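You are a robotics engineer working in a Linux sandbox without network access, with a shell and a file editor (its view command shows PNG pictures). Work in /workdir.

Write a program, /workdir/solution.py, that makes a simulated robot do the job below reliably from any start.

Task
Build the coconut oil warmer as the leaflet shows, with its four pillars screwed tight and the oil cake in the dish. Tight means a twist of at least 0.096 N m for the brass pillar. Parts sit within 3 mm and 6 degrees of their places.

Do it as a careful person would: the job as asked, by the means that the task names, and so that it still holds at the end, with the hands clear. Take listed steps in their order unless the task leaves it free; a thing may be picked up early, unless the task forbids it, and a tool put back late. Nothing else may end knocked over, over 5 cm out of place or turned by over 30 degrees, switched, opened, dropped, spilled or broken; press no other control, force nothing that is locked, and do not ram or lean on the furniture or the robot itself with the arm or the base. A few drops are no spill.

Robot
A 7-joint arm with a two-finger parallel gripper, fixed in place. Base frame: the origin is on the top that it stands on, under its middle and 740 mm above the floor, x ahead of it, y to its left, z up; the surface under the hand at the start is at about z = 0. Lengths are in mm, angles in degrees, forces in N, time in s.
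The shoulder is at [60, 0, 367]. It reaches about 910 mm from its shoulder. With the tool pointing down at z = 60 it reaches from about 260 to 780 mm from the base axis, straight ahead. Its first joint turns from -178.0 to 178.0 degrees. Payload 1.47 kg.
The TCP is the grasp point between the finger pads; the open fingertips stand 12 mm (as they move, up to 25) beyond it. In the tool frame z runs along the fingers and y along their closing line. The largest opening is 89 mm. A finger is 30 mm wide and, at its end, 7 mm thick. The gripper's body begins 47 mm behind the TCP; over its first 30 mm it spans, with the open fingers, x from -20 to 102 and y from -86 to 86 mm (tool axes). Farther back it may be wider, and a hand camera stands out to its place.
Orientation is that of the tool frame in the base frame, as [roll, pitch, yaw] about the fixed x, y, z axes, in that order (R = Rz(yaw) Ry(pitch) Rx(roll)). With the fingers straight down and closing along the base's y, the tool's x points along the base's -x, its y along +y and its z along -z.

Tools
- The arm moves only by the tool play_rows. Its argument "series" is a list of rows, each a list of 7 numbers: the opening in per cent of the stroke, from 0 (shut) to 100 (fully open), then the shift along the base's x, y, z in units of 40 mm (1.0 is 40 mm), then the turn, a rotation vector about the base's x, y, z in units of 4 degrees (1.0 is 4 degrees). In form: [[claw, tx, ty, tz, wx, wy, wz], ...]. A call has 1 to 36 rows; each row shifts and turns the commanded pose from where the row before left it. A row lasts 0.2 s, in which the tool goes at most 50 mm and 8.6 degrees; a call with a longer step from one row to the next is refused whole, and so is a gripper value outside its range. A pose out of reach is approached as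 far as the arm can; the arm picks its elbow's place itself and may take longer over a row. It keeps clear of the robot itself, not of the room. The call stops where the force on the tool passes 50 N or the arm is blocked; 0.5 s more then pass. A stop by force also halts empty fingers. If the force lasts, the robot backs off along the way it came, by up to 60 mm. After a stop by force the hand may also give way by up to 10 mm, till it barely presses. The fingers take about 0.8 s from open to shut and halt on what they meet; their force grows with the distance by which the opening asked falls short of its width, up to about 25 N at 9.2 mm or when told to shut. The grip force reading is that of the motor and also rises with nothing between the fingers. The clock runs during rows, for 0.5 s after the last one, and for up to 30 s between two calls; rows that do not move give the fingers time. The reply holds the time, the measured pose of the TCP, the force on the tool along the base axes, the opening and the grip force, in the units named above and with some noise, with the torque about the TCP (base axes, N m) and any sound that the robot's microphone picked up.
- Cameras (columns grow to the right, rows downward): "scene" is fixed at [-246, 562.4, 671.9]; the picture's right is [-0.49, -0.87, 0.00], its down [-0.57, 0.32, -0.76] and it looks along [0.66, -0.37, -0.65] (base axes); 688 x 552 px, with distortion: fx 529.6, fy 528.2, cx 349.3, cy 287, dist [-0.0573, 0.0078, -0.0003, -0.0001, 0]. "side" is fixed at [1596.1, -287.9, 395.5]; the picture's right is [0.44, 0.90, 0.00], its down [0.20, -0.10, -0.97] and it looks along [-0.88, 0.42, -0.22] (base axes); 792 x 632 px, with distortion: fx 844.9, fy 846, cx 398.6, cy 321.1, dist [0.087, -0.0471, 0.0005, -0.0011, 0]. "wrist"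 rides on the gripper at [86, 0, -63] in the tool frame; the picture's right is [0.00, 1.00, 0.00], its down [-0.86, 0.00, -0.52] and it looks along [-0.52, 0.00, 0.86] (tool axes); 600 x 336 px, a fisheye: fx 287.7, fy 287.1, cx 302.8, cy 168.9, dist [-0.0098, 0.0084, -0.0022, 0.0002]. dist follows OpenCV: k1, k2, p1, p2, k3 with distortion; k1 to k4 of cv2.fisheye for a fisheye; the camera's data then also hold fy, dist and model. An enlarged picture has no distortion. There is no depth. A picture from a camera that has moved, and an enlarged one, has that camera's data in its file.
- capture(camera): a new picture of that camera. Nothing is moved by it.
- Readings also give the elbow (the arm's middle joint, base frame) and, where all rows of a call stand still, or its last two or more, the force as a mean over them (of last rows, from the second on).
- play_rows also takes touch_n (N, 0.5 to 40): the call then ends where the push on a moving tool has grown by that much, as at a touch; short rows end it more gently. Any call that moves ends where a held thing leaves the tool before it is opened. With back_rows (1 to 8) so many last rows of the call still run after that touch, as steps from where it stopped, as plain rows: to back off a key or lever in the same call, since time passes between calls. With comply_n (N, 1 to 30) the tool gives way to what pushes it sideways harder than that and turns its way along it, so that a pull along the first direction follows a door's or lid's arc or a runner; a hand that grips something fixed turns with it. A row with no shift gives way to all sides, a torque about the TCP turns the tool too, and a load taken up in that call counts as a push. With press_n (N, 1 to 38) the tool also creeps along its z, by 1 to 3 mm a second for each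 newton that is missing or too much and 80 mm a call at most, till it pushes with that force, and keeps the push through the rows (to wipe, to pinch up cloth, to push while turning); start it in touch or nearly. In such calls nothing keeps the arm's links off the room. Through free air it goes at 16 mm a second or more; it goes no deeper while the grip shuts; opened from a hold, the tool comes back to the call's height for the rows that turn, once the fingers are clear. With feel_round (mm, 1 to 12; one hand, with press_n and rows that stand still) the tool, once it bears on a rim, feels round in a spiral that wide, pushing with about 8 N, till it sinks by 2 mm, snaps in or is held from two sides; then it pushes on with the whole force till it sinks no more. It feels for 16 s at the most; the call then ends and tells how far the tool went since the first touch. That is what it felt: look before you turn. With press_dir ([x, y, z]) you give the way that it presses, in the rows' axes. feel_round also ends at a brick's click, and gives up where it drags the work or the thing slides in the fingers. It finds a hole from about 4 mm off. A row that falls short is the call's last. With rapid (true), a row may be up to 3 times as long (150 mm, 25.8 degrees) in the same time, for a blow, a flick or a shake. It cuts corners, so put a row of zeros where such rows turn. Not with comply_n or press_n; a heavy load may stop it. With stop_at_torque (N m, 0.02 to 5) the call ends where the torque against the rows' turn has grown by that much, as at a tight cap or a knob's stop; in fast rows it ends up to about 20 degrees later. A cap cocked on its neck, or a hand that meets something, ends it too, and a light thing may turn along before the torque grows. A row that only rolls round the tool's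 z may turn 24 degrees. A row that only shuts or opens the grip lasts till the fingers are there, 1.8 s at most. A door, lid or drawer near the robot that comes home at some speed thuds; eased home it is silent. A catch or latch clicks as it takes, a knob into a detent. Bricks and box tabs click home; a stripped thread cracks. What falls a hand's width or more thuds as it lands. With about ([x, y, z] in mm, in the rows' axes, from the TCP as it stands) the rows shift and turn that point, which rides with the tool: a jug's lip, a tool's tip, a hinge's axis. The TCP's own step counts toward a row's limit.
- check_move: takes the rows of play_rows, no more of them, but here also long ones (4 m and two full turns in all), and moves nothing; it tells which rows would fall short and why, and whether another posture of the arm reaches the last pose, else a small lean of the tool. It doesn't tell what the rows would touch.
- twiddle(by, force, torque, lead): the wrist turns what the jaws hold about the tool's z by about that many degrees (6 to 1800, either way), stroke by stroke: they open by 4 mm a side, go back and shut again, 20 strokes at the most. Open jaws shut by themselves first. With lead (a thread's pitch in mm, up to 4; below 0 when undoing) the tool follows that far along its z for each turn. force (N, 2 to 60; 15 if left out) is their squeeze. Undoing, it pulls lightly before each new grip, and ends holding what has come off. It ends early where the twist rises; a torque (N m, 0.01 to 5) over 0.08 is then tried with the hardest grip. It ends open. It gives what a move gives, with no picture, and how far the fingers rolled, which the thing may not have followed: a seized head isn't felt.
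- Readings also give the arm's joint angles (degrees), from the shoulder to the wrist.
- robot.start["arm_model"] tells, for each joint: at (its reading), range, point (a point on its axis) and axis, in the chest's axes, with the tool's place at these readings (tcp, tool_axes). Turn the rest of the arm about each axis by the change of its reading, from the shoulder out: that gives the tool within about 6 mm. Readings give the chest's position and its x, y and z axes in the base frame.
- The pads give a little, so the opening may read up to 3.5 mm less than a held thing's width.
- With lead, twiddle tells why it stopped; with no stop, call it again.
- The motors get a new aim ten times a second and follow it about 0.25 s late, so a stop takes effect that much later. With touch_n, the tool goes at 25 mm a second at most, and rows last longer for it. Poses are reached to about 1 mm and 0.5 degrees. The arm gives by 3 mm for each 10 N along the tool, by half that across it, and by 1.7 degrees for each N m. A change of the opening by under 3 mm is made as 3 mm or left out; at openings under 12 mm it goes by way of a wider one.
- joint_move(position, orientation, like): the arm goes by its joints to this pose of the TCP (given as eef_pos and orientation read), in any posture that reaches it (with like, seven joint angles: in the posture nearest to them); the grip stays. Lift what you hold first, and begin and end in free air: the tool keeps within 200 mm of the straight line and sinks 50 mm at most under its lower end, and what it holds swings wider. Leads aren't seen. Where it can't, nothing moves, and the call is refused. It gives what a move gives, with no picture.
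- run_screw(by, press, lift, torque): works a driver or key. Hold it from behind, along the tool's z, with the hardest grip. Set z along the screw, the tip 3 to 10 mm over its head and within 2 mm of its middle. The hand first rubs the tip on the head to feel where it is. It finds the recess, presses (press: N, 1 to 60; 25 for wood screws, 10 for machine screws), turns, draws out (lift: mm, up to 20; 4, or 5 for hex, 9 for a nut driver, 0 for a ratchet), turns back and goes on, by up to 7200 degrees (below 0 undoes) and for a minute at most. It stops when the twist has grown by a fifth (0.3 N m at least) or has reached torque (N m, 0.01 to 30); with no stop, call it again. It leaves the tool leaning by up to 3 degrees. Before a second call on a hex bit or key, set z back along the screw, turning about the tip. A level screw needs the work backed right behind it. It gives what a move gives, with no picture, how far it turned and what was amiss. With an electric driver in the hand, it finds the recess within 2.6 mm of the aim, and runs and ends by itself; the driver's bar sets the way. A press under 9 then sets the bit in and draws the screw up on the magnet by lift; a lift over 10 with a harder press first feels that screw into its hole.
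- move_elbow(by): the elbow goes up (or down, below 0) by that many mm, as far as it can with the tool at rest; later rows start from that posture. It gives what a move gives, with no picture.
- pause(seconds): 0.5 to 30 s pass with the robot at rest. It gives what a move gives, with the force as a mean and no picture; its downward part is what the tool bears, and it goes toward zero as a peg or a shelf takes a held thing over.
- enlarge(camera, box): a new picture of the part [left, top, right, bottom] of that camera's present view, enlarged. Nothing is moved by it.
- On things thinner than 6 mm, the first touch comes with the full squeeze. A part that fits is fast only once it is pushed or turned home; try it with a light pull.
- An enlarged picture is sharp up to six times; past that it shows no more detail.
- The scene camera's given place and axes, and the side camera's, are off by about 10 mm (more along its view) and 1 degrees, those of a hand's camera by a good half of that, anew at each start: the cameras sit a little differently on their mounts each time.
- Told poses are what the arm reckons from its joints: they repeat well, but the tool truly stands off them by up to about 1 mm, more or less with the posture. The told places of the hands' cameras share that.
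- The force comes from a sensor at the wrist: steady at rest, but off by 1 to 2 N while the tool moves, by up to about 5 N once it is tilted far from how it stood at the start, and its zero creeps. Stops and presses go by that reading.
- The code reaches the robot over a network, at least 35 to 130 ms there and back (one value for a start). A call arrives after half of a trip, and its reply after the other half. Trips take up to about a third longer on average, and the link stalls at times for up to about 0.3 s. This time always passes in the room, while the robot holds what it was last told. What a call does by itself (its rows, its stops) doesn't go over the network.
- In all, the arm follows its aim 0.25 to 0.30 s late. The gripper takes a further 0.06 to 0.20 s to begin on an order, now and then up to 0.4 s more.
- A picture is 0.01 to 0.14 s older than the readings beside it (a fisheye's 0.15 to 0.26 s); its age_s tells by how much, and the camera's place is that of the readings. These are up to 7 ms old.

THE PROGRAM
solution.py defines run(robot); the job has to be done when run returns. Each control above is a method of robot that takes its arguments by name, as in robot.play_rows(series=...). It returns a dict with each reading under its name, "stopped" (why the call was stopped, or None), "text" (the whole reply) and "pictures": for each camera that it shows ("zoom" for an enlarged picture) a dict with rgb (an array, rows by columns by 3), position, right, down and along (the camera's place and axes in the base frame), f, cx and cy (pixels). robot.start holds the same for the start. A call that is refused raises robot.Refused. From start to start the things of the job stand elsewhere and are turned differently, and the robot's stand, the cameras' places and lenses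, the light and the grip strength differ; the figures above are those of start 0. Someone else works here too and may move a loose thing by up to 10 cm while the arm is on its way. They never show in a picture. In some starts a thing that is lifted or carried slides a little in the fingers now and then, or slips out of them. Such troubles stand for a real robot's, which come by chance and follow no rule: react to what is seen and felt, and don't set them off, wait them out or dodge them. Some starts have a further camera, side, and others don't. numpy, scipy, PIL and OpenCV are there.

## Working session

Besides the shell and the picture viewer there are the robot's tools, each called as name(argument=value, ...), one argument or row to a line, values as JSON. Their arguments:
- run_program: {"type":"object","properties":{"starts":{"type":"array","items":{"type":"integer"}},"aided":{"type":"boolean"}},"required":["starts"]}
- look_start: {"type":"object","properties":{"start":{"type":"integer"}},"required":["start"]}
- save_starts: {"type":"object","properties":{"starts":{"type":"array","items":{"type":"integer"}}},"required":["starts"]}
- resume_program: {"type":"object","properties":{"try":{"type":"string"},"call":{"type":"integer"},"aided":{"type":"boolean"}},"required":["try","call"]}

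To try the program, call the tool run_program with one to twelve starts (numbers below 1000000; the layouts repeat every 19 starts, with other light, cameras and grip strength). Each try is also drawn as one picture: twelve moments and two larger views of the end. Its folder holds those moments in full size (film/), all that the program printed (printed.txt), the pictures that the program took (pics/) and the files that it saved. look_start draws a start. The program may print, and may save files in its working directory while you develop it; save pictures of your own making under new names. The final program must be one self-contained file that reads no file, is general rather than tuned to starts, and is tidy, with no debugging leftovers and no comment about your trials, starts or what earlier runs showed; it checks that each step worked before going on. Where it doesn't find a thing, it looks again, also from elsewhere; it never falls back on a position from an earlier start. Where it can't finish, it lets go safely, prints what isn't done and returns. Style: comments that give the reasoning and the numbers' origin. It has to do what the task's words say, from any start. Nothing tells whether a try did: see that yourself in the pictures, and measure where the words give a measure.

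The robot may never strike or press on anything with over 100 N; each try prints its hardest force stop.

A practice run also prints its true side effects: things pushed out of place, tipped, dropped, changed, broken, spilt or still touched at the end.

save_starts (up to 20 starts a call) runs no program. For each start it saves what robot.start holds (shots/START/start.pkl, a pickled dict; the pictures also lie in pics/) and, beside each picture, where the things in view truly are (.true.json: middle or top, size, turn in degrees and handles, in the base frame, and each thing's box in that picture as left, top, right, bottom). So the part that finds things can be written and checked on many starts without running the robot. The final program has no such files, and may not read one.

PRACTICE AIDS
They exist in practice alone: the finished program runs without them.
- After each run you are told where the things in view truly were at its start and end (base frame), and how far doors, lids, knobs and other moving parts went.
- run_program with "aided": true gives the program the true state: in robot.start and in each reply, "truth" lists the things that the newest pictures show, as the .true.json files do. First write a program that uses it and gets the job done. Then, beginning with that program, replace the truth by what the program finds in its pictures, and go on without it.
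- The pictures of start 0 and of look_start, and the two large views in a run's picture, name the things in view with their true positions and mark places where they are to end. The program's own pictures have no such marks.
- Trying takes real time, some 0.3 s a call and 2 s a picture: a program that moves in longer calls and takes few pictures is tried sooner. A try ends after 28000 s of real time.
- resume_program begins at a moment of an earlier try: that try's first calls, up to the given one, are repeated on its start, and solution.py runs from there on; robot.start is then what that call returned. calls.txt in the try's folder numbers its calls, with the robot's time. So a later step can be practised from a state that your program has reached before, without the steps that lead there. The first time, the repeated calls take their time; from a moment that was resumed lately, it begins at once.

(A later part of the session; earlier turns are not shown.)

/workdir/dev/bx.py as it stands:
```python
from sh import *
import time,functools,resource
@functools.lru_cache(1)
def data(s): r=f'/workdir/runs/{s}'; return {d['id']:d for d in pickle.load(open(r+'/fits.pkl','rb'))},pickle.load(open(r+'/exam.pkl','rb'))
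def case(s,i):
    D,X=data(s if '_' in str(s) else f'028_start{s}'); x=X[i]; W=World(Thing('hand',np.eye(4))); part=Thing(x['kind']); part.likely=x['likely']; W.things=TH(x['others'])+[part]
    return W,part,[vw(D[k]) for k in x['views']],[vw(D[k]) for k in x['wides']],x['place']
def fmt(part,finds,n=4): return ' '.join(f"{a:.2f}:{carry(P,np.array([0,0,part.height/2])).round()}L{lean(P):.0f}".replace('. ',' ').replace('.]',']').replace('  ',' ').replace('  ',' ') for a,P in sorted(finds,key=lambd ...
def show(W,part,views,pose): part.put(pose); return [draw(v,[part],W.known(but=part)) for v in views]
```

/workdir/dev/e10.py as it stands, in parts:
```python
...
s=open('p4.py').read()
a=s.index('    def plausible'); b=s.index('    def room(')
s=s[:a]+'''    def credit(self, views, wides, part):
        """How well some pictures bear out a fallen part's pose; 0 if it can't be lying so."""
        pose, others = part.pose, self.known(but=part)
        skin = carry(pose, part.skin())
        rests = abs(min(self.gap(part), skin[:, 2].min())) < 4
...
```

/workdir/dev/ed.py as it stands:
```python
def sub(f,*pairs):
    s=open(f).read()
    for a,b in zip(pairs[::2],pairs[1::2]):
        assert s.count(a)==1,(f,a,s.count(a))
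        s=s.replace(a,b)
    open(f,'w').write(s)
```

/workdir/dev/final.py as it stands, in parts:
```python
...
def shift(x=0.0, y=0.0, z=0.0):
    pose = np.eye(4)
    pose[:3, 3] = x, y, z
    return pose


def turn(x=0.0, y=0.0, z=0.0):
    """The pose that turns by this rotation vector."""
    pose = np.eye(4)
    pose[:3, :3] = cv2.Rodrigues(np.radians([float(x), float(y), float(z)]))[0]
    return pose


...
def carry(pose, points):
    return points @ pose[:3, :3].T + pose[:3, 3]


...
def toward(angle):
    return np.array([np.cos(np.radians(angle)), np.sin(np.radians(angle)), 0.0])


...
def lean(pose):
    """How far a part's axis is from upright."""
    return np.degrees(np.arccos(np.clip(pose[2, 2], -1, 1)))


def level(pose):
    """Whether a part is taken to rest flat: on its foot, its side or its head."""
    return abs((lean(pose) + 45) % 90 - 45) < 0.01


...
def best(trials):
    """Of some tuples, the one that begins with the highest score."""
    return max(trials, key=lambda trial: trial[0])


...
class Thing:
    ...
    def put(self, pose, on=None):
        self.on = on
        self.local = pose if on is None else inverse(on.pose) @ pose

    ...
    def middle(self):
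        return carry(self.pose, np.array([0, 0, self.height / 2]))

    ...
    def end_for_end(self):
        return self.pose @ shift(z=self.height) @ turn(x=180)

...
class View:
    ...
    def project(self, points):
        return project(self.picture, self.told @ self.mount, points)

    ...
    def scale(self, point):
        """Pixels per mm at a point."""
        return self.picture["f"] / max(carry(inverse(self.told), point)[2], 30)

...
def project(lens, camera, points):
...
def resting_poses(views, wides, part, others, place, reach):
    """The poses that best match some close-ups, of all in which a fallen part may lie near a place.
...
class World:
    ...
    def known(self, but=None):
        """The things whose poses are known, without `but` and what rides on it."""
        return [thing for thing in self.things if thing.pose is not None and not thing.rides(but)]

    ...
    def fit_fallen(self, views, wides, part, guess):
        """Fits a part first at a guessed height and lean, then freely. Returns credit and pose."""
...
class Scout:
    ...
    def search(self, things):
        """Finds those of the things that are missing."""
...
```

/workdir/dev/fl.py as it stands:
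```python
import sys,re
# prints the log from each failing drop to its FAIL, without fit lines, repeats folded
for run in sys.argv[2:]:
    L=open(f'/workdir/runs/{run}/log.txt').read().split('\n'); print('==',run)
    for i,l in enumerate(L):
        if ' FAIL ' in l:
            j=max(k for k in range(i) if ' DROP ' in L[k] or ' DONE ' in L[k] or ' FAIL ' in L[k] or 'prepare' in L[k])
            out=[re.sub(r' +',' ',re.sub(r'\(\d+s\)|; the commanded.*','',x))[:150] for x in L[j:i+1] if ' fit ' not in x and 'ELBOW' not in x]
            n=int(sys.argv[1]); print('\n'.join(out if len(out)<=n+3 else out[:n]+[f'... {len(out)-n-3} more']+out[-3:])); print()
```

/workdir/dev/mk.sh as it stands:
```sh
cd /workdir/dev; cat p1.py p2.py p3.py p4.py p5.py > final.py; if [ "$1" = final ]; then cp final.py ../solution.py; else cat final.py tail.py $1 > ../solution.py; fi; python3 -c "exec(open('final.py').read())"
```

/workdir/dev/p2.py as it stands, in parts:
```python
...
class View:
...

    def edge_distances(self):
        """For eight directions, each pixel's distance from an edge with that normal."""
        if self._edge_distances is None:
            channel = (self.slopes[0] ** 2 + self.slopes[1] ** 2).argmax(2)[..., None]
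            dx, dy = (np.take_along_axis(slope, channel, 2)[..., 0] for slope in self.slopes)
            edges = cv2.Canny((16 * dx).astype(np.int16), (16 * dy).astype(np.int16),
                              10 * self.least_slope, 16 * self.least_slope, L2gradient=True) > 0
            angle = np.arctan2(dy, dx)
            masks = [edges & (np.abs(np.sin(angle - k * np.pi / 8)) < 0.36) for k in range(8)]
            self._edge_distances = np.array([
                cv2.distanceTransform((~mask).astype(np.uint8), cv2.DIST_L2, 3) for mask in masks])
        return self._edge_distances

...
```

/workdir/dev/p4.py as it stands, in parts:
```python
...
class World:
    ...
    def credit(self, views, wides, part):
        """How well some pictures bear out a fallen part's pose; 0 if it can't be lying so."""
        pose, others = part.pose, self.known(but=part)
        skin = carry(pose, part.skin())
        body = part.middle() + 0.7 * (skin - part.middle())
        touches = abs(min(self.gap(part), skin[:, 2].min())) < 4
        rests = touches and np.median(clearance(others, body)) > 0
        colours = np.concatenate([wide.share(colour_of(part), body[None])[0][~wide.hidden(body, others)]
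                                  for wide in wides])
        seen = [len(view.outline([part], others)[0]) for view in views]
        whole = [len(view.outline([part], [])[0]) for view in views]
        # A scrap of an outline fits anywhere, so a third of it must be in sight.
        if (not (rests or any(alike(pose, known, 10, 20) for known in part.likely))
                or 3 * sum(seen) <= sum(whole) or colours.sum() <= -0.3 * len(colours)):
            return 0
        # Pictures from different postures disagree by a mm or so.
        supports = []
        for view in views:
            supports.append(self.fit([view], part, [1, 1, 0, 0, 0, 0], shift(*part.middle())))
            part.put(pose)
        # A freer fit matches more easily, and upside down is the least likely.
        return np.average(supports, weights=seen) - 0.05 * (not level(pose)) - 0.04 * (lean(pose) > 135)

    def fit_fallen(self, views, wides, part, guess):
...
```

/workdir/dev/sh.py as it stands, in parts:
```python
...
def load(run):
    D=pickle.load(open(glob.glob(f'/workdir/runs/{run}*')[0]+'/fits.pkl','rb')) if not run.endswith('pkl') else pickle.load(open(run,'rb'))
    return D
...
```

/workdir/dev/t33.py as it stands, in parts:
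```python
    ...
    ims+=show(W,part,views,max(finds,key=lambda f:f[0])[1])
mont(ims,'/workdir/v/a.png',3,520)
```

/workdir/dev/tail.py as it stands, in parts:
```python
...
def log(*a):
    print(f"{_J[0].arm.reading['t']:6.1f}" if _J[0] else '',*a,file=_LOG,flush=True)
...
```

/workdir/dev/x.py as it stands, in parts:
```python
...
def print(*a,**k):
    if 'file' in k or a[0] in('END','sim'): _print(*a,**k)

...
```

```bash
cd /workdir/dev; python3 fl.py 14 034_start52 034_start54 034_start56 034_start57 034_start58 034_start60 2>&1 | cut -c1-170
```

```text
== 034_start52
 842.9 #400 advance pillar DONE off [-0.43 0.45 0. ] 
 842.9 #400 choose_grasp pillar NONE 
 842.9 #400 pick TROUBLE the hand has no way to the pillar
 870.1 #414 recover [455. 37. 400. 0. 20. -0.] w88.8 g0.0 e-23 
 896.7 #439 examine pillar X5 [703. 175.] 0.80:[693. 206. 31.]L90 
 896.7 #439 spot_fallen pillar FOUND [693. 206.47 31. ] lean 90 
 896.7 #439 choose_grasp pillar NONE 
 896.7 #439 pick TROUBLE the hand has no way to the pillar
 917.2 #440 recover [577. 1. 400. -70. -0. -0.] w88.8 g0.1 e45 
 950.8 #469 examine pillar X6 [703. 175.] 0.82:[693. 206. 31.]L90 
 950.8 #469 spot_fallen pillar FOUND [692.97 206.36 31. ] lean 90 
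 950.8 #469 choose_grasp pillar NONE 
 950.8 #469 pick TROUBLE the hand has no way to the pillar
 971.4 #470 recover [577. 1. 400. -70. -0. 0.] w88.8 g0.0 e49 
... 17 more
1184.1 #588 choose_grasp pillar NONE 
1184.1 #588 pick TROUBLE the hand has no way to the pillar
1184.1 FAIL pillar the hand has no way to the pillar

== 034_start54
2204.2 DROP lid 32.0 [405. -12. 136.] 0.0
2204.2 #1190 try_travel TROUBLE a move was stopped: the held thing left the tool
2208.6 #1192 recover [379. -2. 291. -4. -25. 0.] w0.0 g20.8 e9 
2232.3 #1214 examine lid X18 [404. -12.] 
2271.8 #1231 examine lid X19 [270. -20.] 0.57:[283. -23. 26.]L119 
2314.1 #1252 examine lid X20 [466. -12.] 
2351.1 #1267 examine lid X21 [342. -12.] 0.39:[287. -26. 29.]L106 
2388.8 #1285 examine lid X22 [404. 50.] 
2436.7 #1307 examine lid X23 [404. -74.] 
2436.7 #1307 spot_fallen lid not found 
2456.7 #1311 spot_fallen lid not found 
2464.0 #1315 spot_fallen lid not found 
2471.8 #1320 spot_fallen lid not found 
2475.7 #1324 spot_fallen lid not found 
... 22 more
2788.3 #1489 examine lid X30 [219. -22.] 0.19:[270. -29. 42.]L72 
2821.5 #1504 examine lid X31 [281. 40.] 0.21:[290. -6. 26.]L108 
2821.5 FAIL lid too many looks

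== 034_start56
1491.1 DROP dish 32.0 [501. 288. 171.] 0.0
1491.1 #778 try_travel TROUBLE a move was stopped: the held thing left the tool
1492.8 #779 recover [521. 33. 256. 3. 40. -0.] w0.0 g20.2 e-15 
1521.3 #804 examine dish X9 [502. 288.] 
1581.9 #828 examine dish X10 [795. 377.] 0.71:[792. 379. 22.]L178 
1581.9 #828 spot_fallen dish FOUND [791.98 379.03 21.97] lean 178 
1581.9 #829 check_move {} would fall short: row 8, 9, 10, 11, 12 (row 8: joint 3 at its end (1 is at the shoulder); short by 35.0 mm and 0.0 degrees; 
1581.9 #830 check_move {} would fall short: row 7, 8, 9, 10, 11, 12 (row 7: the arm is stretched; short by 25.0 mm and 0.0 degrees; another posture of
1581.9 #830 choose_grasp dish NONE 
1581.9 #830 pick TROUBLE the hand has no way to the dish
1605.2 #831 recover [590. 13. 400. -70. -0. -0.] w88.8 g0.0 e34 
1640.7 #859 examine dish X11 [792. 370.] 0.70:[792. 379. 22.]L178 
1640.7 #859 spot_fallen dish FOUND [791.81 378.63 21.66] lean 178 
1640.7 #860 check_move {} would fall short: row 7, 8, 9, 10, 11, 12 (row 7: the arm is stretched; short by 7.0 mm and 0.0 degrees; another posture of 
... 24 more
1869.4 #980 choose_grasp dish NONE 
1869.4 #980 pick TROUBLE the hand has no way to the dish
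1869.4 FAIL dish the hand has no way to the dish

== 034_start57
1895.8 DROP dipper 32.0 [299. 226. 86.] 0.0
1895.8 #1036 try_travel TROUBLE a move was stopped: the held thing left the tool
1900.2 #1038 recover [330. 43. 320. 1. 0. -0.] w0.0 g17.2 e-52 
1919.0 #1057 examine dipper X14 [300. 226.] 0.18:[248. 276. 29.]L69 
1961.0 #1073 examine dipper X15 [137. 219.] 0.68:[130. 214. 10.]L90 
1961.0 #1073 spot_fallen dipper FOUND [130.38 213.86 10.4 ] lean 90 
1961.0 #1073 choose_grasp dipper NONE 
1961.0 #1073 pick TROUBLE the hand has no way to the dipper
1987.1 #1074 recover [406. 57. 400. -70. 0. -0.] w88.8 g0.1 e-31 
2009.0 #1095 examine dipper X16 [128. 215.] 0.62:[133. 216. 10.]L90 
2046.9 #1111 examine dipper X17 [192. 214.] 0.30:[147. 231. 24.]L68 
2087.7 #1127 examine dipper X18 [ 68. 214.] 0.64:[122. 207. 10.]L90 
2127.3 #1143 examine dipper X19 [130. 276.] 0.31:[148. 236. 25.]L72 
2127.3 #1143 spot_fallen dipper FOUND [122.34 207. 10.4 ] lean 90 
... 21 more
2485.9 #1301 pick TROUBLE the hand has no way to the dipper
2505.8 #1302 recover [590. 6. 400. -70. -0. 0.] w88.8 g0.1 e48 
2513.6 FAIL dipper too many looks

== 034_start58
 812.9 DROP cup 32.0 [268. 263. 115.] 0.0
 812.9 #329 try_travel TROUBLE a move was stopped: the held thing left the tool
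 817.4 #331 recover [335. 52. 266. -10. 0. 0.] w0.0 g22.5 e-50 
 836.1 #350 examine cup X2 [267. 263.] 0.12:[288. 278. 69.]L108 
 873.5 #372 examine cup X3 [221. 361.] 0.87:[220. 359. 7.]L180 
 873.5 #372 spot_fallen cup FOUND [220.41 359.3 7. ] lean 180 
 873.5 #373 choose_grasp cup [397. 66. 28. 4. -40. -0.] open 59.4 theta 140 out [ 0. 0. 45.] 
 910.4 #392 pick cup [397. 66. 73. 4. -40. -0.] w42.8 g27.5 e32 
 910.4 #392 choose_seating cup NONE 
 910.4 #393 choose_seating cup [569. 27. 31. 81. 49. 15.] fall 5 RELAY 
 910.4 #394 choose_grasp cup [568. 29. 40. 90. -45. -0.] open 59.4 theta 45 out [ 0. 0. 45.] 
 910.4 #395 choose_seating cup [569. 27. 31. 81. 49. 15.] fall 5 RELAY 
 932.2 #411 play_rows {'touch_n': 4} eef_pos: [566.6, 257.2, 30.8] | wrist_force: [1.1, -0.8, 0.5] | width: 42.8 | stopped in row 19: TOUCH
 976.7 #443 examine cup X4 [556. 276.] 0.79:[555. 276. 22.]L90 
... 73 more
1954.2 #1009 choose_seating cup [539. 40. 27. 92. 49. -0.] fall 4 RELAY 
1977.7 #1025 play_rows {'touch_n': 4} eef_pos: [473.0, 344.1, 26.9] | wrist_force: [0.8, -1.1, 0.6] | width: 42.4 | stopped in row 18: TOUCH
2002.1 FAIL cup too many looks

== 034_start60
1379.3 DROP plate 32.0 [249. 137. 104.] 0.0
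1379.3 #704 try_travel TROUBLE a move was stopped: the held thing left the tool
1383.8 #706 recover [241. 25. 241. -17. -15. -0.] w0.0 g22.6 e-59 
1403.9 #726 examine plate X8 [250. 136.] 0.80:[248. 128. 5.]L1 
1403.9 #726 spot_fallen plate FOUND [247.76 127.83 4.95] lean 1 
1403.9 #727 choose_grasp plate [214. 25. 26. -23. -15. 1.] open 57.6 theta 15 out [ 0. 0. 45.] 
1447.7 #737 play_rows {} eef_pos: [255.0, 88.6, 68.4] | wrist_force: [-0.7, 0.1, 0.5] | width: 6.5 | stopped in row 8: the held thing left the tool
1449.8 #737 pick TROUBLE a move was stopped: stopped in row 8: the held thing left the tool
1454.2 #739 recover [234. 22. 145. -20. -15. 1.] w0.0 g22.8 e-49 
1475.8 #760 examine plate X9 [249. 128.] 0.80:[249. 131. 4.]L0 
1475.8 #760 spot_fallen plate FOUND [249.16 131.06 4.18] lean 0 
1475.8 #760 choose_grasp plate NONE 
1475.8 #760 pick TROUBLE the hand has no way to the plate
1507.7 #761 recover [406. 20. 400. -70. 0. -0.] w88.9 g0.0 e-17 
... 18 more
1709.6 #860 choose_grasp plate NONE 
1709.6 #860 pick TROUBLE the hand has no way to the plate
1709.6 FAIL plate the hand has no way to the plate
```

```bash
cd /workdir/dev; python3 fl.py 200 034_start58 | cut -c1-150 | sed -n 8,100p | grep -v "spot_fallen"; python3 fl.py 200 034_start54 | cut -c1-150 | sed -n 15,42p
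```

```text
 873.5 #373 choose_grasp cup [397. 66. 28. 4. -40. -0.] open 59.4 theta 140 out [ 0. 0. 45.] 
 910.4 #392 pick cup [397. 66. 73. 4. -40. -0.] w42.8 g27.5 e32 
 910.4 #392 choose_seating cup NONE 
 910.4 #393 choose_seating cup [569. 27. 31. 81. 49. 15.] fall 5 RELAY 
 910.4 #394 choose_grasp cup [568. 29. 40. 90. -45. -0.] open 59.4 theta 45 out [ 0. 0. 45.] 
 910.4 #395 choose_seating cup [569. 27. 31. 81. 49. 15.] fall 5 RELAY 
 932.2 #411 play_rows {'touch_n': 4} eef_pos: [566.6, 257.2, 30.8] | wrist_force: [1.1, -0.8, 0.5] | width: 42.8 | stopped in row 19: TOUCH
 976.7 #443 examine cup X4 [556. 276.] 0.79:[555. 276. 22.]L90 
 976.7 #444 choose_grasp cup [566. 29. 40. 90. -45. -0.] open 59.4 theta 45 out [ 0. 0. 45.] 
1018.0 #464 pick cup [566. 29. 85. 91. -45. 0.] w43.2 g27.9 e45 
1018.0 #464 choose_seating cup NONE 
1018.0 #465 choose_seating cup [551. 29. 28. 0. 25. -0.] fall 6 RELAY 
1018.0 #466 choose_grasp cup [568. 29. 30. 0. -0. -0.] open 59.4 theta 0 out [ 0. 0. 45.] 
1018.0 #467 choose_seating cup [551. 29. 28. 0. 25. -0.] fall 6 RELAY 
1035.0 #478 play_rows {'touch_n': 4} eef_pos: [540.6, 269.0, 28.3] | wrist_force: [-0.4, 0.1, 0.3] | width: 43.2 | stopped in row 18: TOUCH
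1071.4 #505 examine cup X5 [556. 279.] 0.84:[558. 277. 7.]L180 
1071.4 #506 choose_grasp cup [565. 29. 28. 1. 40. -0.] open 59.4 theta 140 out [ 0. 0. 45.] 
1108.0 #523 pick cup [566. 29. 73. 1. 40. -0.] w43.2 g28.2 e-6 
1108.0 #523 choose_seating cup NONE 
1108.0 #524 choose_seating cup [539. 40. 43. -88. -48. -0.] fall 17 RELAY 
1108.0 #525 choose_grasp cup [539. 41. 39. 90. -15. -0.] open 59.4 theta 75 out [ 0. 0. 45.] 
1108.0 #526 choose_seating cup [539. 40. 43. -88. -48. -0.] fall 17 RELAY 
1128.6 #540 play_rows {'touch_n': 4} eef_pos: [474.0, 345.8, 28.7] | wrist_force: [0.4, -0.5, -0.5] | width: 43.2 | stopped in row 21: TOUCH
1177.5 #574 examine cup X6 [462. 362.] 0.74:[463. 362. 22.]L90 
1177.5 #575 choose_grasp cup [541. 42. 38. -90. -10. -0.] open 59.4 theta 80 out [ 0. 0. 45.] 
1215.4 #591 pick cup [540. 42. 83. -90. -10. 0.] w42.8 g27.5 e14 
1215.4 #591 choose_seating cup NONE 
1215.4 #592 choose_seating cup [571. 29. 38. 160. -10. -0.] fall 0 RELAY 
1215.4 #593 choose_grasp cup [570. 29. 40. -24. 25. 11.] open 59.4 theta 65 out [ 0. 0. 45.] 
1215.4 #594 choose_seating cup [571. 29. 38. 160. -10. -0.] fall 0 RELAY 
1244.2 #611 play_rows {'touch_n': 4} eef_pos: [558.7, 277.3, 38.3] | wrist_force: [0.2, -0.3, 0.5] | width: 42.8 | stopped in row 18: TOUCH
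1296.3 #646 examine cup X7 [556. 274.] 0.65:[557. 273. 22.]L90 
1345.0 #669 examine cup X8 [618. 276.] 0.63:[557. 274. 22.]L90 
1389.4 #690 examine cup X9 [494. 276.] 0.70:[557. 273. 22.]L90 
1389.4 #691 choose_grasp cup [569. 28. 40. -24. 25. 11.] open 59.4 theta 65 out [ 0. 0. 45.] 
1435.3 #706 pick cup [568. 28. 84. -25. 25. 11.] w42.8 g27.7 e-1 
1435.3 #706 choose_seating cup NONE 
1435.3 #707 choose_seating cup [470. 58. 29. -0. -29. 0.] fall 2 RELAY 
1435.3 #708 choose_grasp cup [453. 58. 30. -0. 0. -0.] open 59.4 theta 0 out [ 0. 0. 45.] 
1435.3 #709 choose_seating cup [470. 58. 29. -0. -29. 0.] fall 2 RELAY 
1447.2 #717 play_rows {'touch_n': 4} eef_pos: [307.8, 398.2, 28.1] | wrist_force: [0.3, -0.5, 0.6] | width: 42.4 | stopped in row 19: TOUCH
1483.3 #744 examine cup X10 [304. 391.] 0.84:[305. 389. 7.]L180 
1483.3 #745 choose_grasp cup [463. 58. 28. -18. -40. -0.] open 59.4 theta 140 out [ 0. 0. 45.] 
1526.0 #761 pick cup [461. 58. 73. -18. -40. -0.] w43.2 g28.3 e-39 
1526.0 #761 choose_seating cup NONE 
1526.0 #762 choose_seating cup [539. 40. 27. 92. 50. -0.] fall 4 RELAY 
1526.0 #763 choose_grasp cup [539. 41. 39. 90. -15. -0.] open 59.4 theta 75 out [ 0. 0. 45.] 
1526.0 #764 choose_seating cup [539. 40. 27. 92. 50. -0.] fall 4 RELAY 
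1552.2 #782 play_rows {'touch_n': 4} eef_pos: [472.5, 344.9, 26.9] | wrist_force: [0.4, -1.1, 0.8] | width: 43.2 | stopped in row 19: TOUCH
1596.3 #814 examine cup X11 [462. 361.] 0.76:[462. 361. 22.]L90 
1596.3 #815 choose_grasp cup [541. 42. 38. -90. -10. -0.] open 59.4 theta 80 out [ 0. 0. 45.] 
1635.5 #830 pick cup [540. 42. 83. -90. -10. 0.] w43.2 g28.0 e-27 
1635.5 #830 choose_seating cup NONE 
1635.5 #831 choose_seating cup [571. 29. 38. 160. -10. 1.] fall 0 RELAY 
1635.5 #832 choose_grasp cup [570. 29. 40. -24. 25. 11.] open 59.4 theta 65 out [ 0. 0. 45.] 
1635.5 #833 choose_seating cup [571. 29. 38. 160. -10. 1.] fall 0 RELAY 
1665.9 #851 play_rows {'touch_n': 4} eef_pos: [557.8, 277.7, 38.2] | wrist_force: [0.1, -0.5, 0.6] | width: 43.2 | stopped in row 18: TOUCH
1718.0 #886 examine cup X12 [556. 274.] 0.65:[557. 273. 22.]L90 
1765.1 #909 examine cup X13 [618. 276.] 0.62:[557. 273. 22.]L90 
1809.4 #930 examine cup X14 [494. 276.] 0.70:[557. 272. 22.]L90 
1809.4 #931 choose_grasp cup [568. 28. 40. -23. 25. 11.] open 59.4 theta 65 out [ 0. 0. 45.] 
1860.4 #949 pick cup [567. 28. 84. -24. 25. 11.] w43.2 g27.9 e-6 
1860.4 #949 choose_seating cup NONE 
1860.4 #950 choose_seating cup [469. 58. 28. 0. -29. 0.] fall 1 RELAY 
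1860.4 #951 choose_grasp cup [453. 58. 30. -0. 0. -0.] open 59.4 theta 0 out [ 0. 0. 45.] 
1860.4 #952 choose_seating cup [469. 58. 28. 0. -29. 0.] fall 1 RELAY 
1873.3 #961 play_rows {'touch_n': 4} eef_pos: [308.2, 398.2, 28.2] | wrist_force: [0.5, -1.1, 0.4] | width: 43.2 | stopped in row 18: TOUCH
1909.0 #987 examine cup X15 [301. 388.] 0.86:[303. 385. 7.]L180 
1909.0 #988 choose_grasp cup [459. 58. 28. 12. -40. -0.] open 59.4 theta 140 out [ 0. 0. 45.] 
1954.2 #1006 pick cup [457. 58. 73. 12. -40. -0.] w42.4 g27.4 e-14 
1954.2 #1006 choose_seating cup NONE 
1954.2 #1007 choose_seating cup [539. 40. 27. 92. 49. -0.] fall 4 RELAY 
1954.2 #1008 choose_grasp cup [539. 41. 39. 90. -15. -0.] open 59.4 theta 75 out [ 0. 0. 45.] 
1954.2 #1009 choose_seating cup [539. 40. 27. 92. 49. -0.] fall 4 RELAY 
1977.7 #1025 play_rows {'touch_n': 4} eef_pos: [473.0, 344.1, 26.9] | wrist_force: [0.8, -1.1, 0.6] | width: 42.4 | stopped in row 18: TOUCH
2002.1 FAIL cup too many looks

2475.7 #1324 spot_fallen lid not found 
2480.3 #1328 spot_fallen lid not found 
2484.1 #1332 spot_fallen lid not found 
2492.1 #1338 spot_fallen lid not found 
2496.1 #1342 spot_fallen lid not found 
2505.0 #1348 spot_fallen lid not found 
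2508.9 #1352 spot_fallen lid not found 
2521.9 #1360 spot_fallen lid not found 
2525.9 #1364 spot_fallen lid not found 
2525.9 #1364 try_travel NO WAY [566. -27. 400. -0. 31. -0.] [406. 113. 400. 0. 12. -0.] 
2525.9 #1364 try_travel NO WAY [566. -27. 400. -0. 31. -0.] [567. 113. 400. 0. 31. -0.] 
2525.9 #1364 advance TROUBLE the lid is nowhere to be seen
2541.8 #1365 recover [566. -27. 400. -0. 31. -0.] w88.7 g0.1 e-10 
2561.2 #1384 examine lid X24 [404. -12.] 
2599.3 #1400 examine lid X25 [269. -19.] 0.64:[283. -23. 26.]L117 
2640.9 #1421 examine lid X26 [466. -12.] 
2678.7 #1436 examine lid X27 [342. -12.] 0.79:[281. -22. 26.]L112 
2678.7 #1436 spot_fallen lid FOUND [280.66 -22.21 26.03] lean 112 
2678.7 #1436 choose_grasp lid NONE 
2678.7 #1436 pick TROUBLE the hand has no way to the lid
2699.2 #1437 recover [427. -17. 400. -70. -0. 0.] w88.7 g0.1 e-25 
2720.6 #1457 examine lid X28 [272. -19.] 0.63:[283. -23. 26.]L118 
2753.5 #1472 examine lid X29 [343. -22.] 0.63:[283. -23. 25.]L119 
2788.3 #1489 examine lid X30 [219. -22.] 0.19:[270. -29. 42.]L72 
2821.5 #1504 examine lid X31 [281. 40.] 0.21:[290. -6. 26.]L108 
2821.5 FAIL lid too many looks
```

```bash
cd /workdir/dev; cat > t35.py <<'EOF'
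from bx import *
ims=[]
for run,i in (('034_start58',3),('034_start58',4),('034_start58',5),('034_start58',10)):
    W,part,views,wides,place=case(run,i)
    poses=[p for p in part.likely if np.linalg.norm((p[:3,3]-place)[:2])<75]+resting_poses(views,wides,part,W.known(),place,44)
    finds=[W.fit_fallen(views,wides,part,p) for p in poses]; part.put(best(finds)[1]); finds.append(W.fit_fallen(views,wides,part,part.end_for_end())); print(fmt(part,finds,6))
    part.put(best(finds)[1])
    for v in views:
        c=v.project(part.middle()); r=int(34*v.scale(part.middle())); x,y=int(c[0]),int(c[1])
        ims.append(cv2.resize(v.picture['rgb'][max(y-r,0):y+r,max(x-r,0):x+r],(400,400),interpolation=cv2.INTER_CUBIC))
from PIL import Image
Image.fromarray(np.vstack([np.hstack(ims[k:k+6]) for k in range(0,len(ims),6)])).resize((1800,600)).save('/workdir/v/a.png')
EOF
python3 t35.py
```

```text
0.86:[220 359 7]L180 0.72:[220 360 7]L0 0.72:[220 360 7]L0 0.72:[220 360 7]L0 0.64:[221 359 7]L172 0.64:[221 359 7]L172
0.80:[555 276 22]L90 0.80:[555 276 22]L90 0.74:[555 275 23]L90 0.70:[554 277 22]L90 0.69:[554 277 22]L90 0.43:[556 274 23]L81
0.81:[557 278 7]L0 0.80:[557 278 7]L0 0.76:[557 278 9]L178 0.76:[557 278 9]L178 0.66:[557 278 9]L169 0.64:[556 277 8]L171
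0.83:[305 389 7]L180 0.77:[304 390 7]L0 0.77:[304 390 7]L0 0.76:[304 390 7]L0 0.62:[304 389 9]L172 0.60:[304 389 7]L170
```

View /workdir/v/a.png

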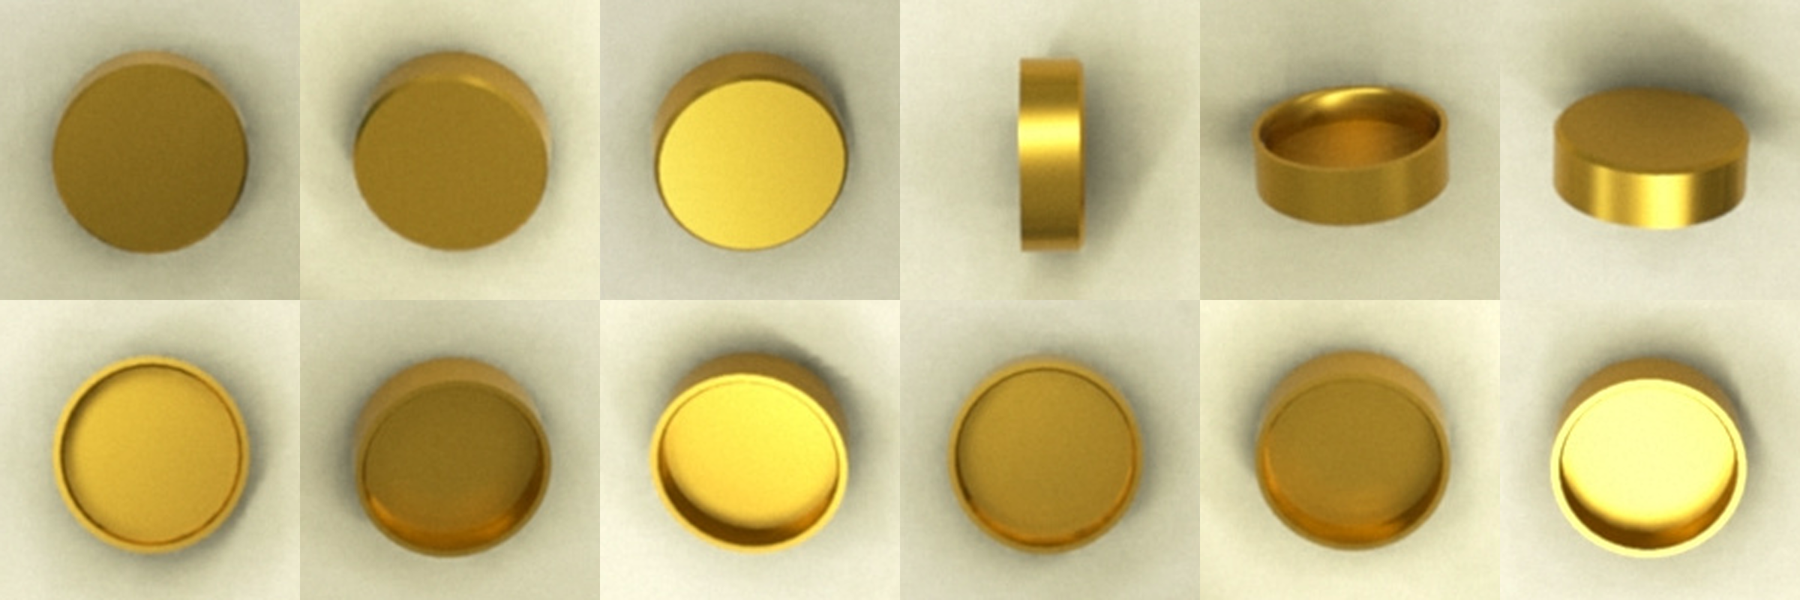

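```bash
cd /workdir/dev; cat > t36.py <<'EOF'
from bx import *
import glob,re
for d in sorted(glob.glob('/workdir/runs/03[34]_start*')+glob.glob('/workdir/runs/028_start*')):
    run=d.split('/')[-1]
    for l in open(d+'/log.txt'):
        m=re.search(r'examine (cup|dish|tealight|lid) X(\d+) \[[^\]]*\] (0\.\d+):\[([^\]]*)\]L(\d+)',l)
        if not m or float(m[3])<.66 or 20<int(m[5])<160: continue
        try: W,part,views,wides,place=case(run,int(m[2]))
        except Exception as e: continue
        mid=np.array(m[4].split(),float); out=[]
        for flip in (0,180):
            c,P=W.fit_fallen(views,wides,part,shift(*mid)@turn(x=flip)@shift(z=-part.height/2)); out.append(c)
        foot=min(part.solids,key=lambda s:s.low); b=[]
        for k in (.7,.8,.88):
            ring=carry(P,np.array([k*foot.radius*toward(a) for a in range(0,360,10)]))
            b.append(np.mean([cv2.remap(v.slope,v.project(ring[None]).astype(np.float32),None,cv2.INTER_LINEAR)>v.least_slope for v in views]))
        print(run,m[1],m[2],'L'+m[5],np.round(out,2),np.round(b,2),flush=True)
EOF
timeout 560 python3 t36.py
```

```text
028_start13 cup 78 L0 [0.92 0.89] [0.34 0.62 0.86]
028_start13 tealight 82 L0 [0.89 0.83] [0.   0.   0.22]
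028_start19 cup 59 L5 [0.85 0.68] [0.37 0.44 0.73]
028_start19 tealight 60 L0 [0.85 0.73] [0.   0.   0.35]
028_start19 tealight 61 L180 [0.83 0.74] [0.   0.   0.36]
028_start19 tealight 62 L0 [0.86 0.76] [0.   0.   0.33]
028_start19 dish 113 L0 [0.91 0.34] [0.19 0.18 0.31]
028_start2 cup 54 L179 [0.71 0.75] [0.36 0.49 0.77]
028_start2 cup 55 L179 [0.72 0.77] [0.35 0.48 0.74]
028_start2 cup 57 L1 [0.85 0.84] [0.34 0.44 0.72]
028_start2 cup 58 L1 [0.87 0.84] [0.31 0.44 0.75]
028_start2 cup 59 L1 [0.85 0.84] [0.31 0.44 0.77]
028_start2 tealight 60 L1 [0.89 0.79] [0.   0.   0.42]
028_start2 tealight 61 L1 [0.87 0.76] [0.   0.   0.29]
028_start2 dish 63 L1 [0.92 0.4 ] [0.24 0.2  0.23]
028_start2 lid 69 L0 [0.68 0.4 ] [0.35 0.41 0.44]
028_start9 cup 72 L4 [0.86 0.87] [0.31 0.44 0.61]
028_start9 tealight 74 L1 [0.92 0.86] [0.   0.03 0.25]
033_start44 cup 10 L0 [0.92 0.84] [0.16 0.37 0.57]
033_start44 tealight 11 L0 [0.85 0.82] [0.   0.   0.19]
033_start45 cup 5 L0 [0.9  0.89] [0.15 0.37 0.68]
033_start45 tealight 6 L0 [0.86 0.8 ] [0.   0.   0.19]
033_start45 dish 12 L0 [0.88 0.45] [0.07 0.06 0.17]
033_start45 lid 14 L0 [0.82 0.  ] [0.3  0.29 0.25]
033_start47 cup 7 L0 [0.91 0.88] [0.25 0.34 0.56]
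033_start47 tealight 8 L0 [0.91 0.81] [0.   0.   0.22]
033_start47 dish 12 L0 [0.96 0.51] [0.15 0.19 0.26]
033_start47 lid 21 L0 [0.78 0.3 ] [0.18 0.19 0.27]
033_start48 cup 5 L0 [0.75 0.75] [0.19 0.39 0.51]
033_start48 tealight 7 L0 [0.88 0.82] [0.   0.   0.11]
033_start48 dish 16 L1 [0.92 0.46] [0.16 0.14 0.09]
033_start48 lid 19 L0 [0.78 0.42] [0.37 0.4  0.37]
033_start49 cup 13 L180 [0.86 0.87] [0.18 0.4  0.73]
033_start49 cup 15 L180 [0.85 0.86] [0.15 0.35 0.74]
033_start49 cup 17 L0 [0.86 0.86] [0.15 0.36 0.72]
033_start49 tealight 18 L0 [0.87 0.77] [0.   0.   0.23]
033_start49 lid 21 L0 [0.76 0.4 ] [0.3  0.41 0.43]
033_start50 cup 10 L0 [0.93 0.89] [0.27 0.45 0.72]
033_start50 tealight 12 L0 [0.95 0.86] [0.   0.   0.19]
033_start50 dish 17 L0 [0.94 0.44] [0.23 0.22 0.31]
033_start50 lid 20 L0 [0.77 0.42] [0.56 0.44 0.45]
034_start52 cup 12 L180 [0.88 0.89] [0.24 0.44 0.72]
034_start52 cup 14 L0 [0.89 0.86] [0.25 0.55 0.72]
034_start52 tealight 15 L0 [0.87 0.75] [0.   0.   0.36]
034_start52 lid 22 L0 [0.73 0.5 ] [0.29 0.32 0.37]
034_start53 cup 9 L0 [0.92 0.89] [0.26 0.32 0.5 ]
034_start53 tealight 10 L0 [0.94 0.86] [0.   0.   0.24]
034_start54 cup 12 L180 [0.86 0.89] [0.29 0.41 0.57]
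034_start54 cup 13 L0 [0.85 0.83] [0.19 0.56 0.69]
034_start54 tealight 14 L0 [0.9  0.83] [0.   0.   0.22]
034_start54 dish 17 L0 [0.88 0.36] [0.09 0.09 0.11]
034_start56 cup 5 L0 [0.89 0.76] [0.14 0.36 0.7 ]
034_start56 tealight 7 L0 [0.9  0.77] [0.   0.   0.23]
034_start56 dish 10 L178 [0.44 0.71] [0.01 0.   0.4 ]
034_start56 dish 11 L178 [0.49 0.7 ] [0.   0.   0.57]
034_start56 dish 12 L178 [0.48 0.73] [0.01 0.01 0.58]
034_start56 dish 13 L178 [0.47 0.71] [0.   0.   0.46]
034_start56 dish 14 L177 [0.47 0.71] [0.  0.  0.6]
034_start56 dish 15 L178 [0.49 0.72] [0.   0.   0.38]
034_start57 cup 4 L0 [0.77 0.75] [0.44 0.4  0.65]
034_start57 tealight 5 L0 [0.87 0.74] [0.  0.  0.3]
034_start57 dish 9 L0 [0.92 0.32] [0.17 0.15 0.26]
034_start57 lid 13 L0 [0.72 0.  ] [0.42 0.31 0.32]
034_start58 cup 3 L180 [0.72 0.87] [0.   0.   0.06]
034_start58 cup 5 L180 [0.8  0.75] [0.26 0.47 0.74]
034_start58 cup 10 L180 [0.76 0.83] [0.27 0.5  0.81]
034_start58 cup 15 L180 [0.77 0.84] [0.26 0.53 0.81]
034_start60 cup 4 L12 [0.83 0.75] [0.22 0.35 0.75]
034_start60 tealight 5 L0 [0.89 0.78] [0.   0.   0.44]
```

```bash
cd /workdir/dev; python3 - <<'EOF'
from ed import sub
sub('p4.py','''        # A freer fit matches more easily, and upside down is the least likely.
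        return np.average(supports, weights=seen) - 0.05 * (not level(pose)) - 0.04 * (lean(pose) > 135)
''','''        doubt = 0.05 * (not level(pose))        # a freer fit matches more easily
        if lean(pose) > 135:
            # Upside down is the least likely, and then the underside has to look plain.
            foot = min(part.solids, key=lambda solid: solid.low).radius
            ring = carry(pose, np.array([0.8 * foot * toward(angle) for angle in range(0, 360, 10)]))
            doubt += 0.04 + 0.6 * np.mean([view.on_edge(ring) for view in views])
        return np.average(supports, weights=seen) - doubt
''')
sub('p2.py','''    def edge_distances(self):''','''    def on_edge(self, points):
        pixels = self.project(points[None]).astype(np.float32)
        return cv2.remap(self.slope, pixels, None, cv2.INTER_LINEAR)[0] > self.least_slope

    def edge_distances(self):''')
EOF
sh mk.sh; timeout 560 python3 t36.py | grep -v "lid\|tealight" | cut -c1-50 | paste - - | column -t | cut -c1-120
```

```text
bash: column: command not found
```

```bash
cd /workdir/dev; sed -i 's/(cup|dish|tealight|lid)/(cup|dish)/' t36.py; timeout 560 python3 t36.py | cut -d'[' -f1,2 | paste - - | cut -c1-120
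```

```text
028_start13 cup 78 L0 [0.92 0.51] 	028_start19 cup 59 L5 [0.85 0.42] 
028_start19 dish 113 L0 [0.91 0.23] 	028_start2 cup 54 L179 [0.71 0.46] 
028_start2 cup 55 L179 [0.72 0.48] 	028_start2 cup 57 L1 [0.85 0.57] 
028_start2 cup 58 L1 [0.87 0.58] 	028_start2 cup 59 L1 [0.85 0.58] 
028_start2 dish 63 L1 [0.92 0.28] 	028_start9 cup 72 L4 [0.86 0.61] 
033_start44 cup 10 L0 [0.92 0.61] 	033_start45 cup 5 L0 [0.9  0.67] 
033_start45 dish 12 L0 [0.88 0.42] 	033_start47 cup 7 L0 [0.91 0.68] 
033_start47 dish 12 L0 [0.96 0.4 ] 	033_start48 cup 5 L0 [0.75 0.52] 
033_start48 dish 16 L1 [0.92 0.37] 	033_start49 cup 13 L180 [0.86 0.63] 
033_start49 cup 15 L180 [0.85 0.65] 	033_start49 cup 17 L0 [0.86 0.64] 
033_start50 cup 10 L0 [0.93 0.62] 	033_start50 dish 17 L0 [0.94 0.31] 
034_start52 cup 12 L180 [0.88 0.63] 	034_start52 cup 14 L0 [0.89 0.54] 
034_start53 cup 9 L0 [0.92 0.69] 	034_start54 cup 12 L180 [0.86 0.64] 
034_start54 cup 13 L0 [0.85 0.49] 	034_start54 dish 17 L0 [0.88 0.3 ] 
034_start56 cup 5 L0 [0.89 0.55] 	034_start56 dish 10 L178 [0.44 0.71] 
034_start56 dish 11 L178 [0.49 0.7 ] 	034_start56 dish 12 L178 [0.48 0.72] 
034_start56 dish 13 L178 [0.47 0.71] 	034_start56 dish 14 L177 [0.47 0.71] 
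034_start56 dish 15 L178 [0.49 0.72] 	034_start57 cup 4 L0 [0.77 0.51] 
034_start57 dish 9 L0 [0.92 0.23] 	034_start58 cup 3 L180 [0.72 0.87] 
034_start58 cup 5 L180 [0.8  0.47] 	034_start58 cup 10 L180 [0.76 0.53] 
034_start58 cup 15 L180 [0.77 0.52] 	034_start60 cup 4 L12 [0.83 0.54] 
```

```bash
cd /workdir/dev; cat mkres.py; python3 - <<'EOF'
import pickle
S=pickle.load(open('/workdir/runs/031_start57/states.pkl','rb'))
print([(k,v['kind'],v['call']) for k,v in S.items()])
EOF
cat > t37.py <<'EOF'
from bx import *
ims=[]
for run,i in (('034_start57',5),('033_start47',8),('034_start60',5),('034_start52',15)):
    W,part,views,wides,place=case(run,i)
    poses=resting_poses(views,wides,part,W.known(),place,44)[:2]
    finds=[W.fit_fallen(views,wides,part,p) for p in poses]
    part.put(best(finds)[1])
    for v in views:
        c=v.project(part.middle()); r=int(30*v.scale(part.middle())); x,y=int(c[0]),int(c[1])
        ims.append(cv2.resize(v.picture['rgb'][max(y-r,0):y+r,max(x-r,0):x+r],(400,400),interpolation=cv2.INTER_CUBIC))
from PIL import Image
Image.fromarray(np.vstack([np.hstack(ims[k:k+6]) for k in range(0,len(ims),6)])).resize((1500,500)).save('/workdir/v/a.png')
EOF
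python3 t37.py
```

```text
import sys,pickle,base64,zlib
S=pickle.load(open(f'/workdir/runs/{sys.argv[1]}/states.pkl','rb')); n=int(sys.argv[2]); print([(k,v['kind'],v['call']) for k,v in S.items()]); st=S[n]; print(st['kind'],'call',st['call'])
open('res.py','w').write(f'''
import base64,zlib
_ST=pickle.loads(zlib.decompress(base64.b64decode({base64.b64encode(zlib.compress(pickle.dumps(st)))!r})))
_i0=Job.__init__
def _i1(s,robot):
    robot.start=_ST['start']; _i0(s,robot); W=s.world; _N[0]=_ST['call']
    _K[0]=_ST.get('done',{n+1})
    for t,(on,loc,*lk) in zip(W.things,_ST['things']): t.on=None if on is None else W.hand if on==-1 else W.things[on]; t.local=loc; t.likely=lk[0] if lk else []
    L=W['leaflet']
    if L.pose[2,2]>.8: L.put(L.pose@turn(x=90))
    W.table=_ST['table']; s.arm.mount=_ST['mount']; s.scout.calibrated=True; s.arm.act('pause',seconds=.5); s.arm.claw=100*s.arm.opening/OPEN
Job.__init__=_i1
def _prep(s):
    if s.world.held: s.arm.claw=0; s.recover()
    return True
Job.prepare=_prep
_steps=Job.steps
Job.steps=lambda s:_steps(s)[_ST.get('done',{n+1}):]
''')
[(0, 'pillar', 101), (1, 'pillar', 153), (2, 'pillar', 207), (3, 'pillar', 260), (4, 'cup', 300), (5, 'tealight', 345), (6, 'chimney', 382), (7, 'plate', 420), (8, 'dish', 454), (9, 'cake', 510), (10, 'lid', 543), (11, 'dipper', 578), (12, 'brush', 612), (13, 'lid', 620), (14, 'dipper', 625), (15, 'brush', 630)]
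```

View /workdir/v/a.png

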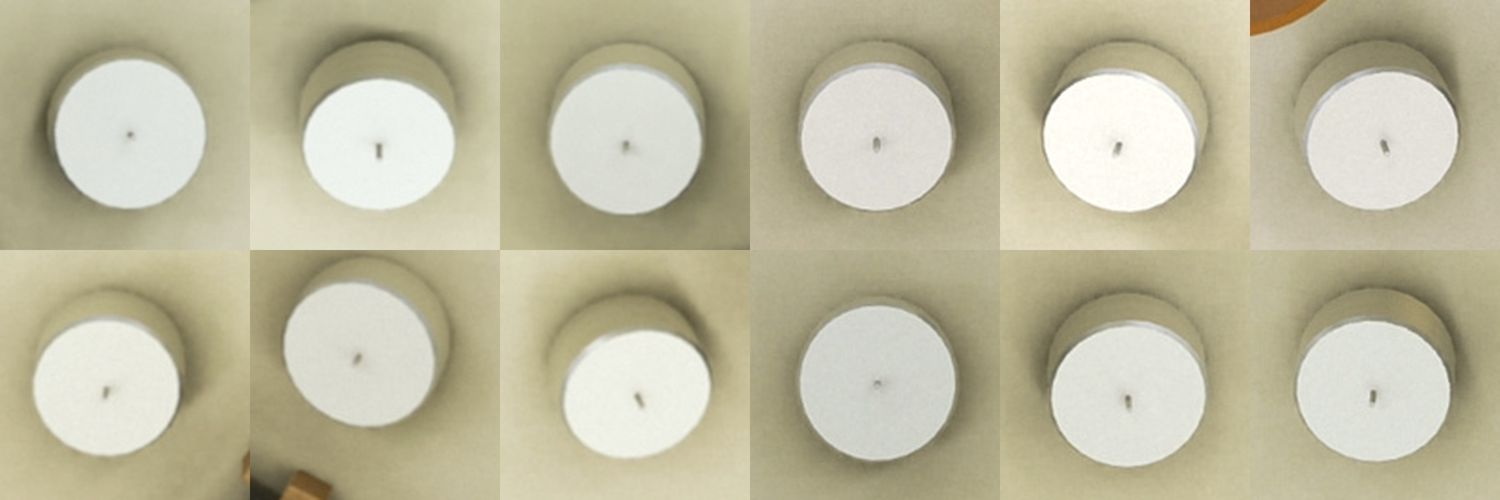

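```bash
cd /workdir/dev; sh mk.sh final; cmp final.py ../solution.py && wc -l ../solution.py; grep -n "open(\|pickle\|print(\|truth\|import " ../solution.py; python3 - <<'EOF'
import ast,re
src=open('/workdir/solution.py').read(); t=ast.parse(src)
names=[n.name for n in ast.walk(t) if isinstance(n,(ast.FunctionDef,ast.ClassDef))]+[x.id for n in t.body if isinstance(n,ast.Assign) for tg in n.targets for x in ast.walk(tg) if isinstance(x,ast.Name)]
print('unused:',[n for n in set(names) if len(re.findall(r'\b'+n+r'\b',src))<2])
EOF
grep -n -i "start [0-9]\|trial run\|earlier\|debug\|TODO" ../solution.py; rm -rf ../runs/029_*
```

```text
1920 ../solution.py
10:import contextlib
11:import heapq
12:from itertools import chain, combinations, compress, islice, product
14:import cv2
15:import numpy as np
16:from scipy.optimize import least_squares
17:from scipy.sparse.csgraph import dijkstra
18:from scipy.spatial.transform import Rotation
119:    def footprint(self, points):
127:        side = self.footprint(points)
514:    distance = solid.footprint(carry(turn(z=-yaw), np.dstack([x, y, 0 * x])))
1916:            print(f"Stopped, because {trouble}. Not done:", ", ".join(part.kind for part, _ in left))
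unused: ['__getitem__']
```

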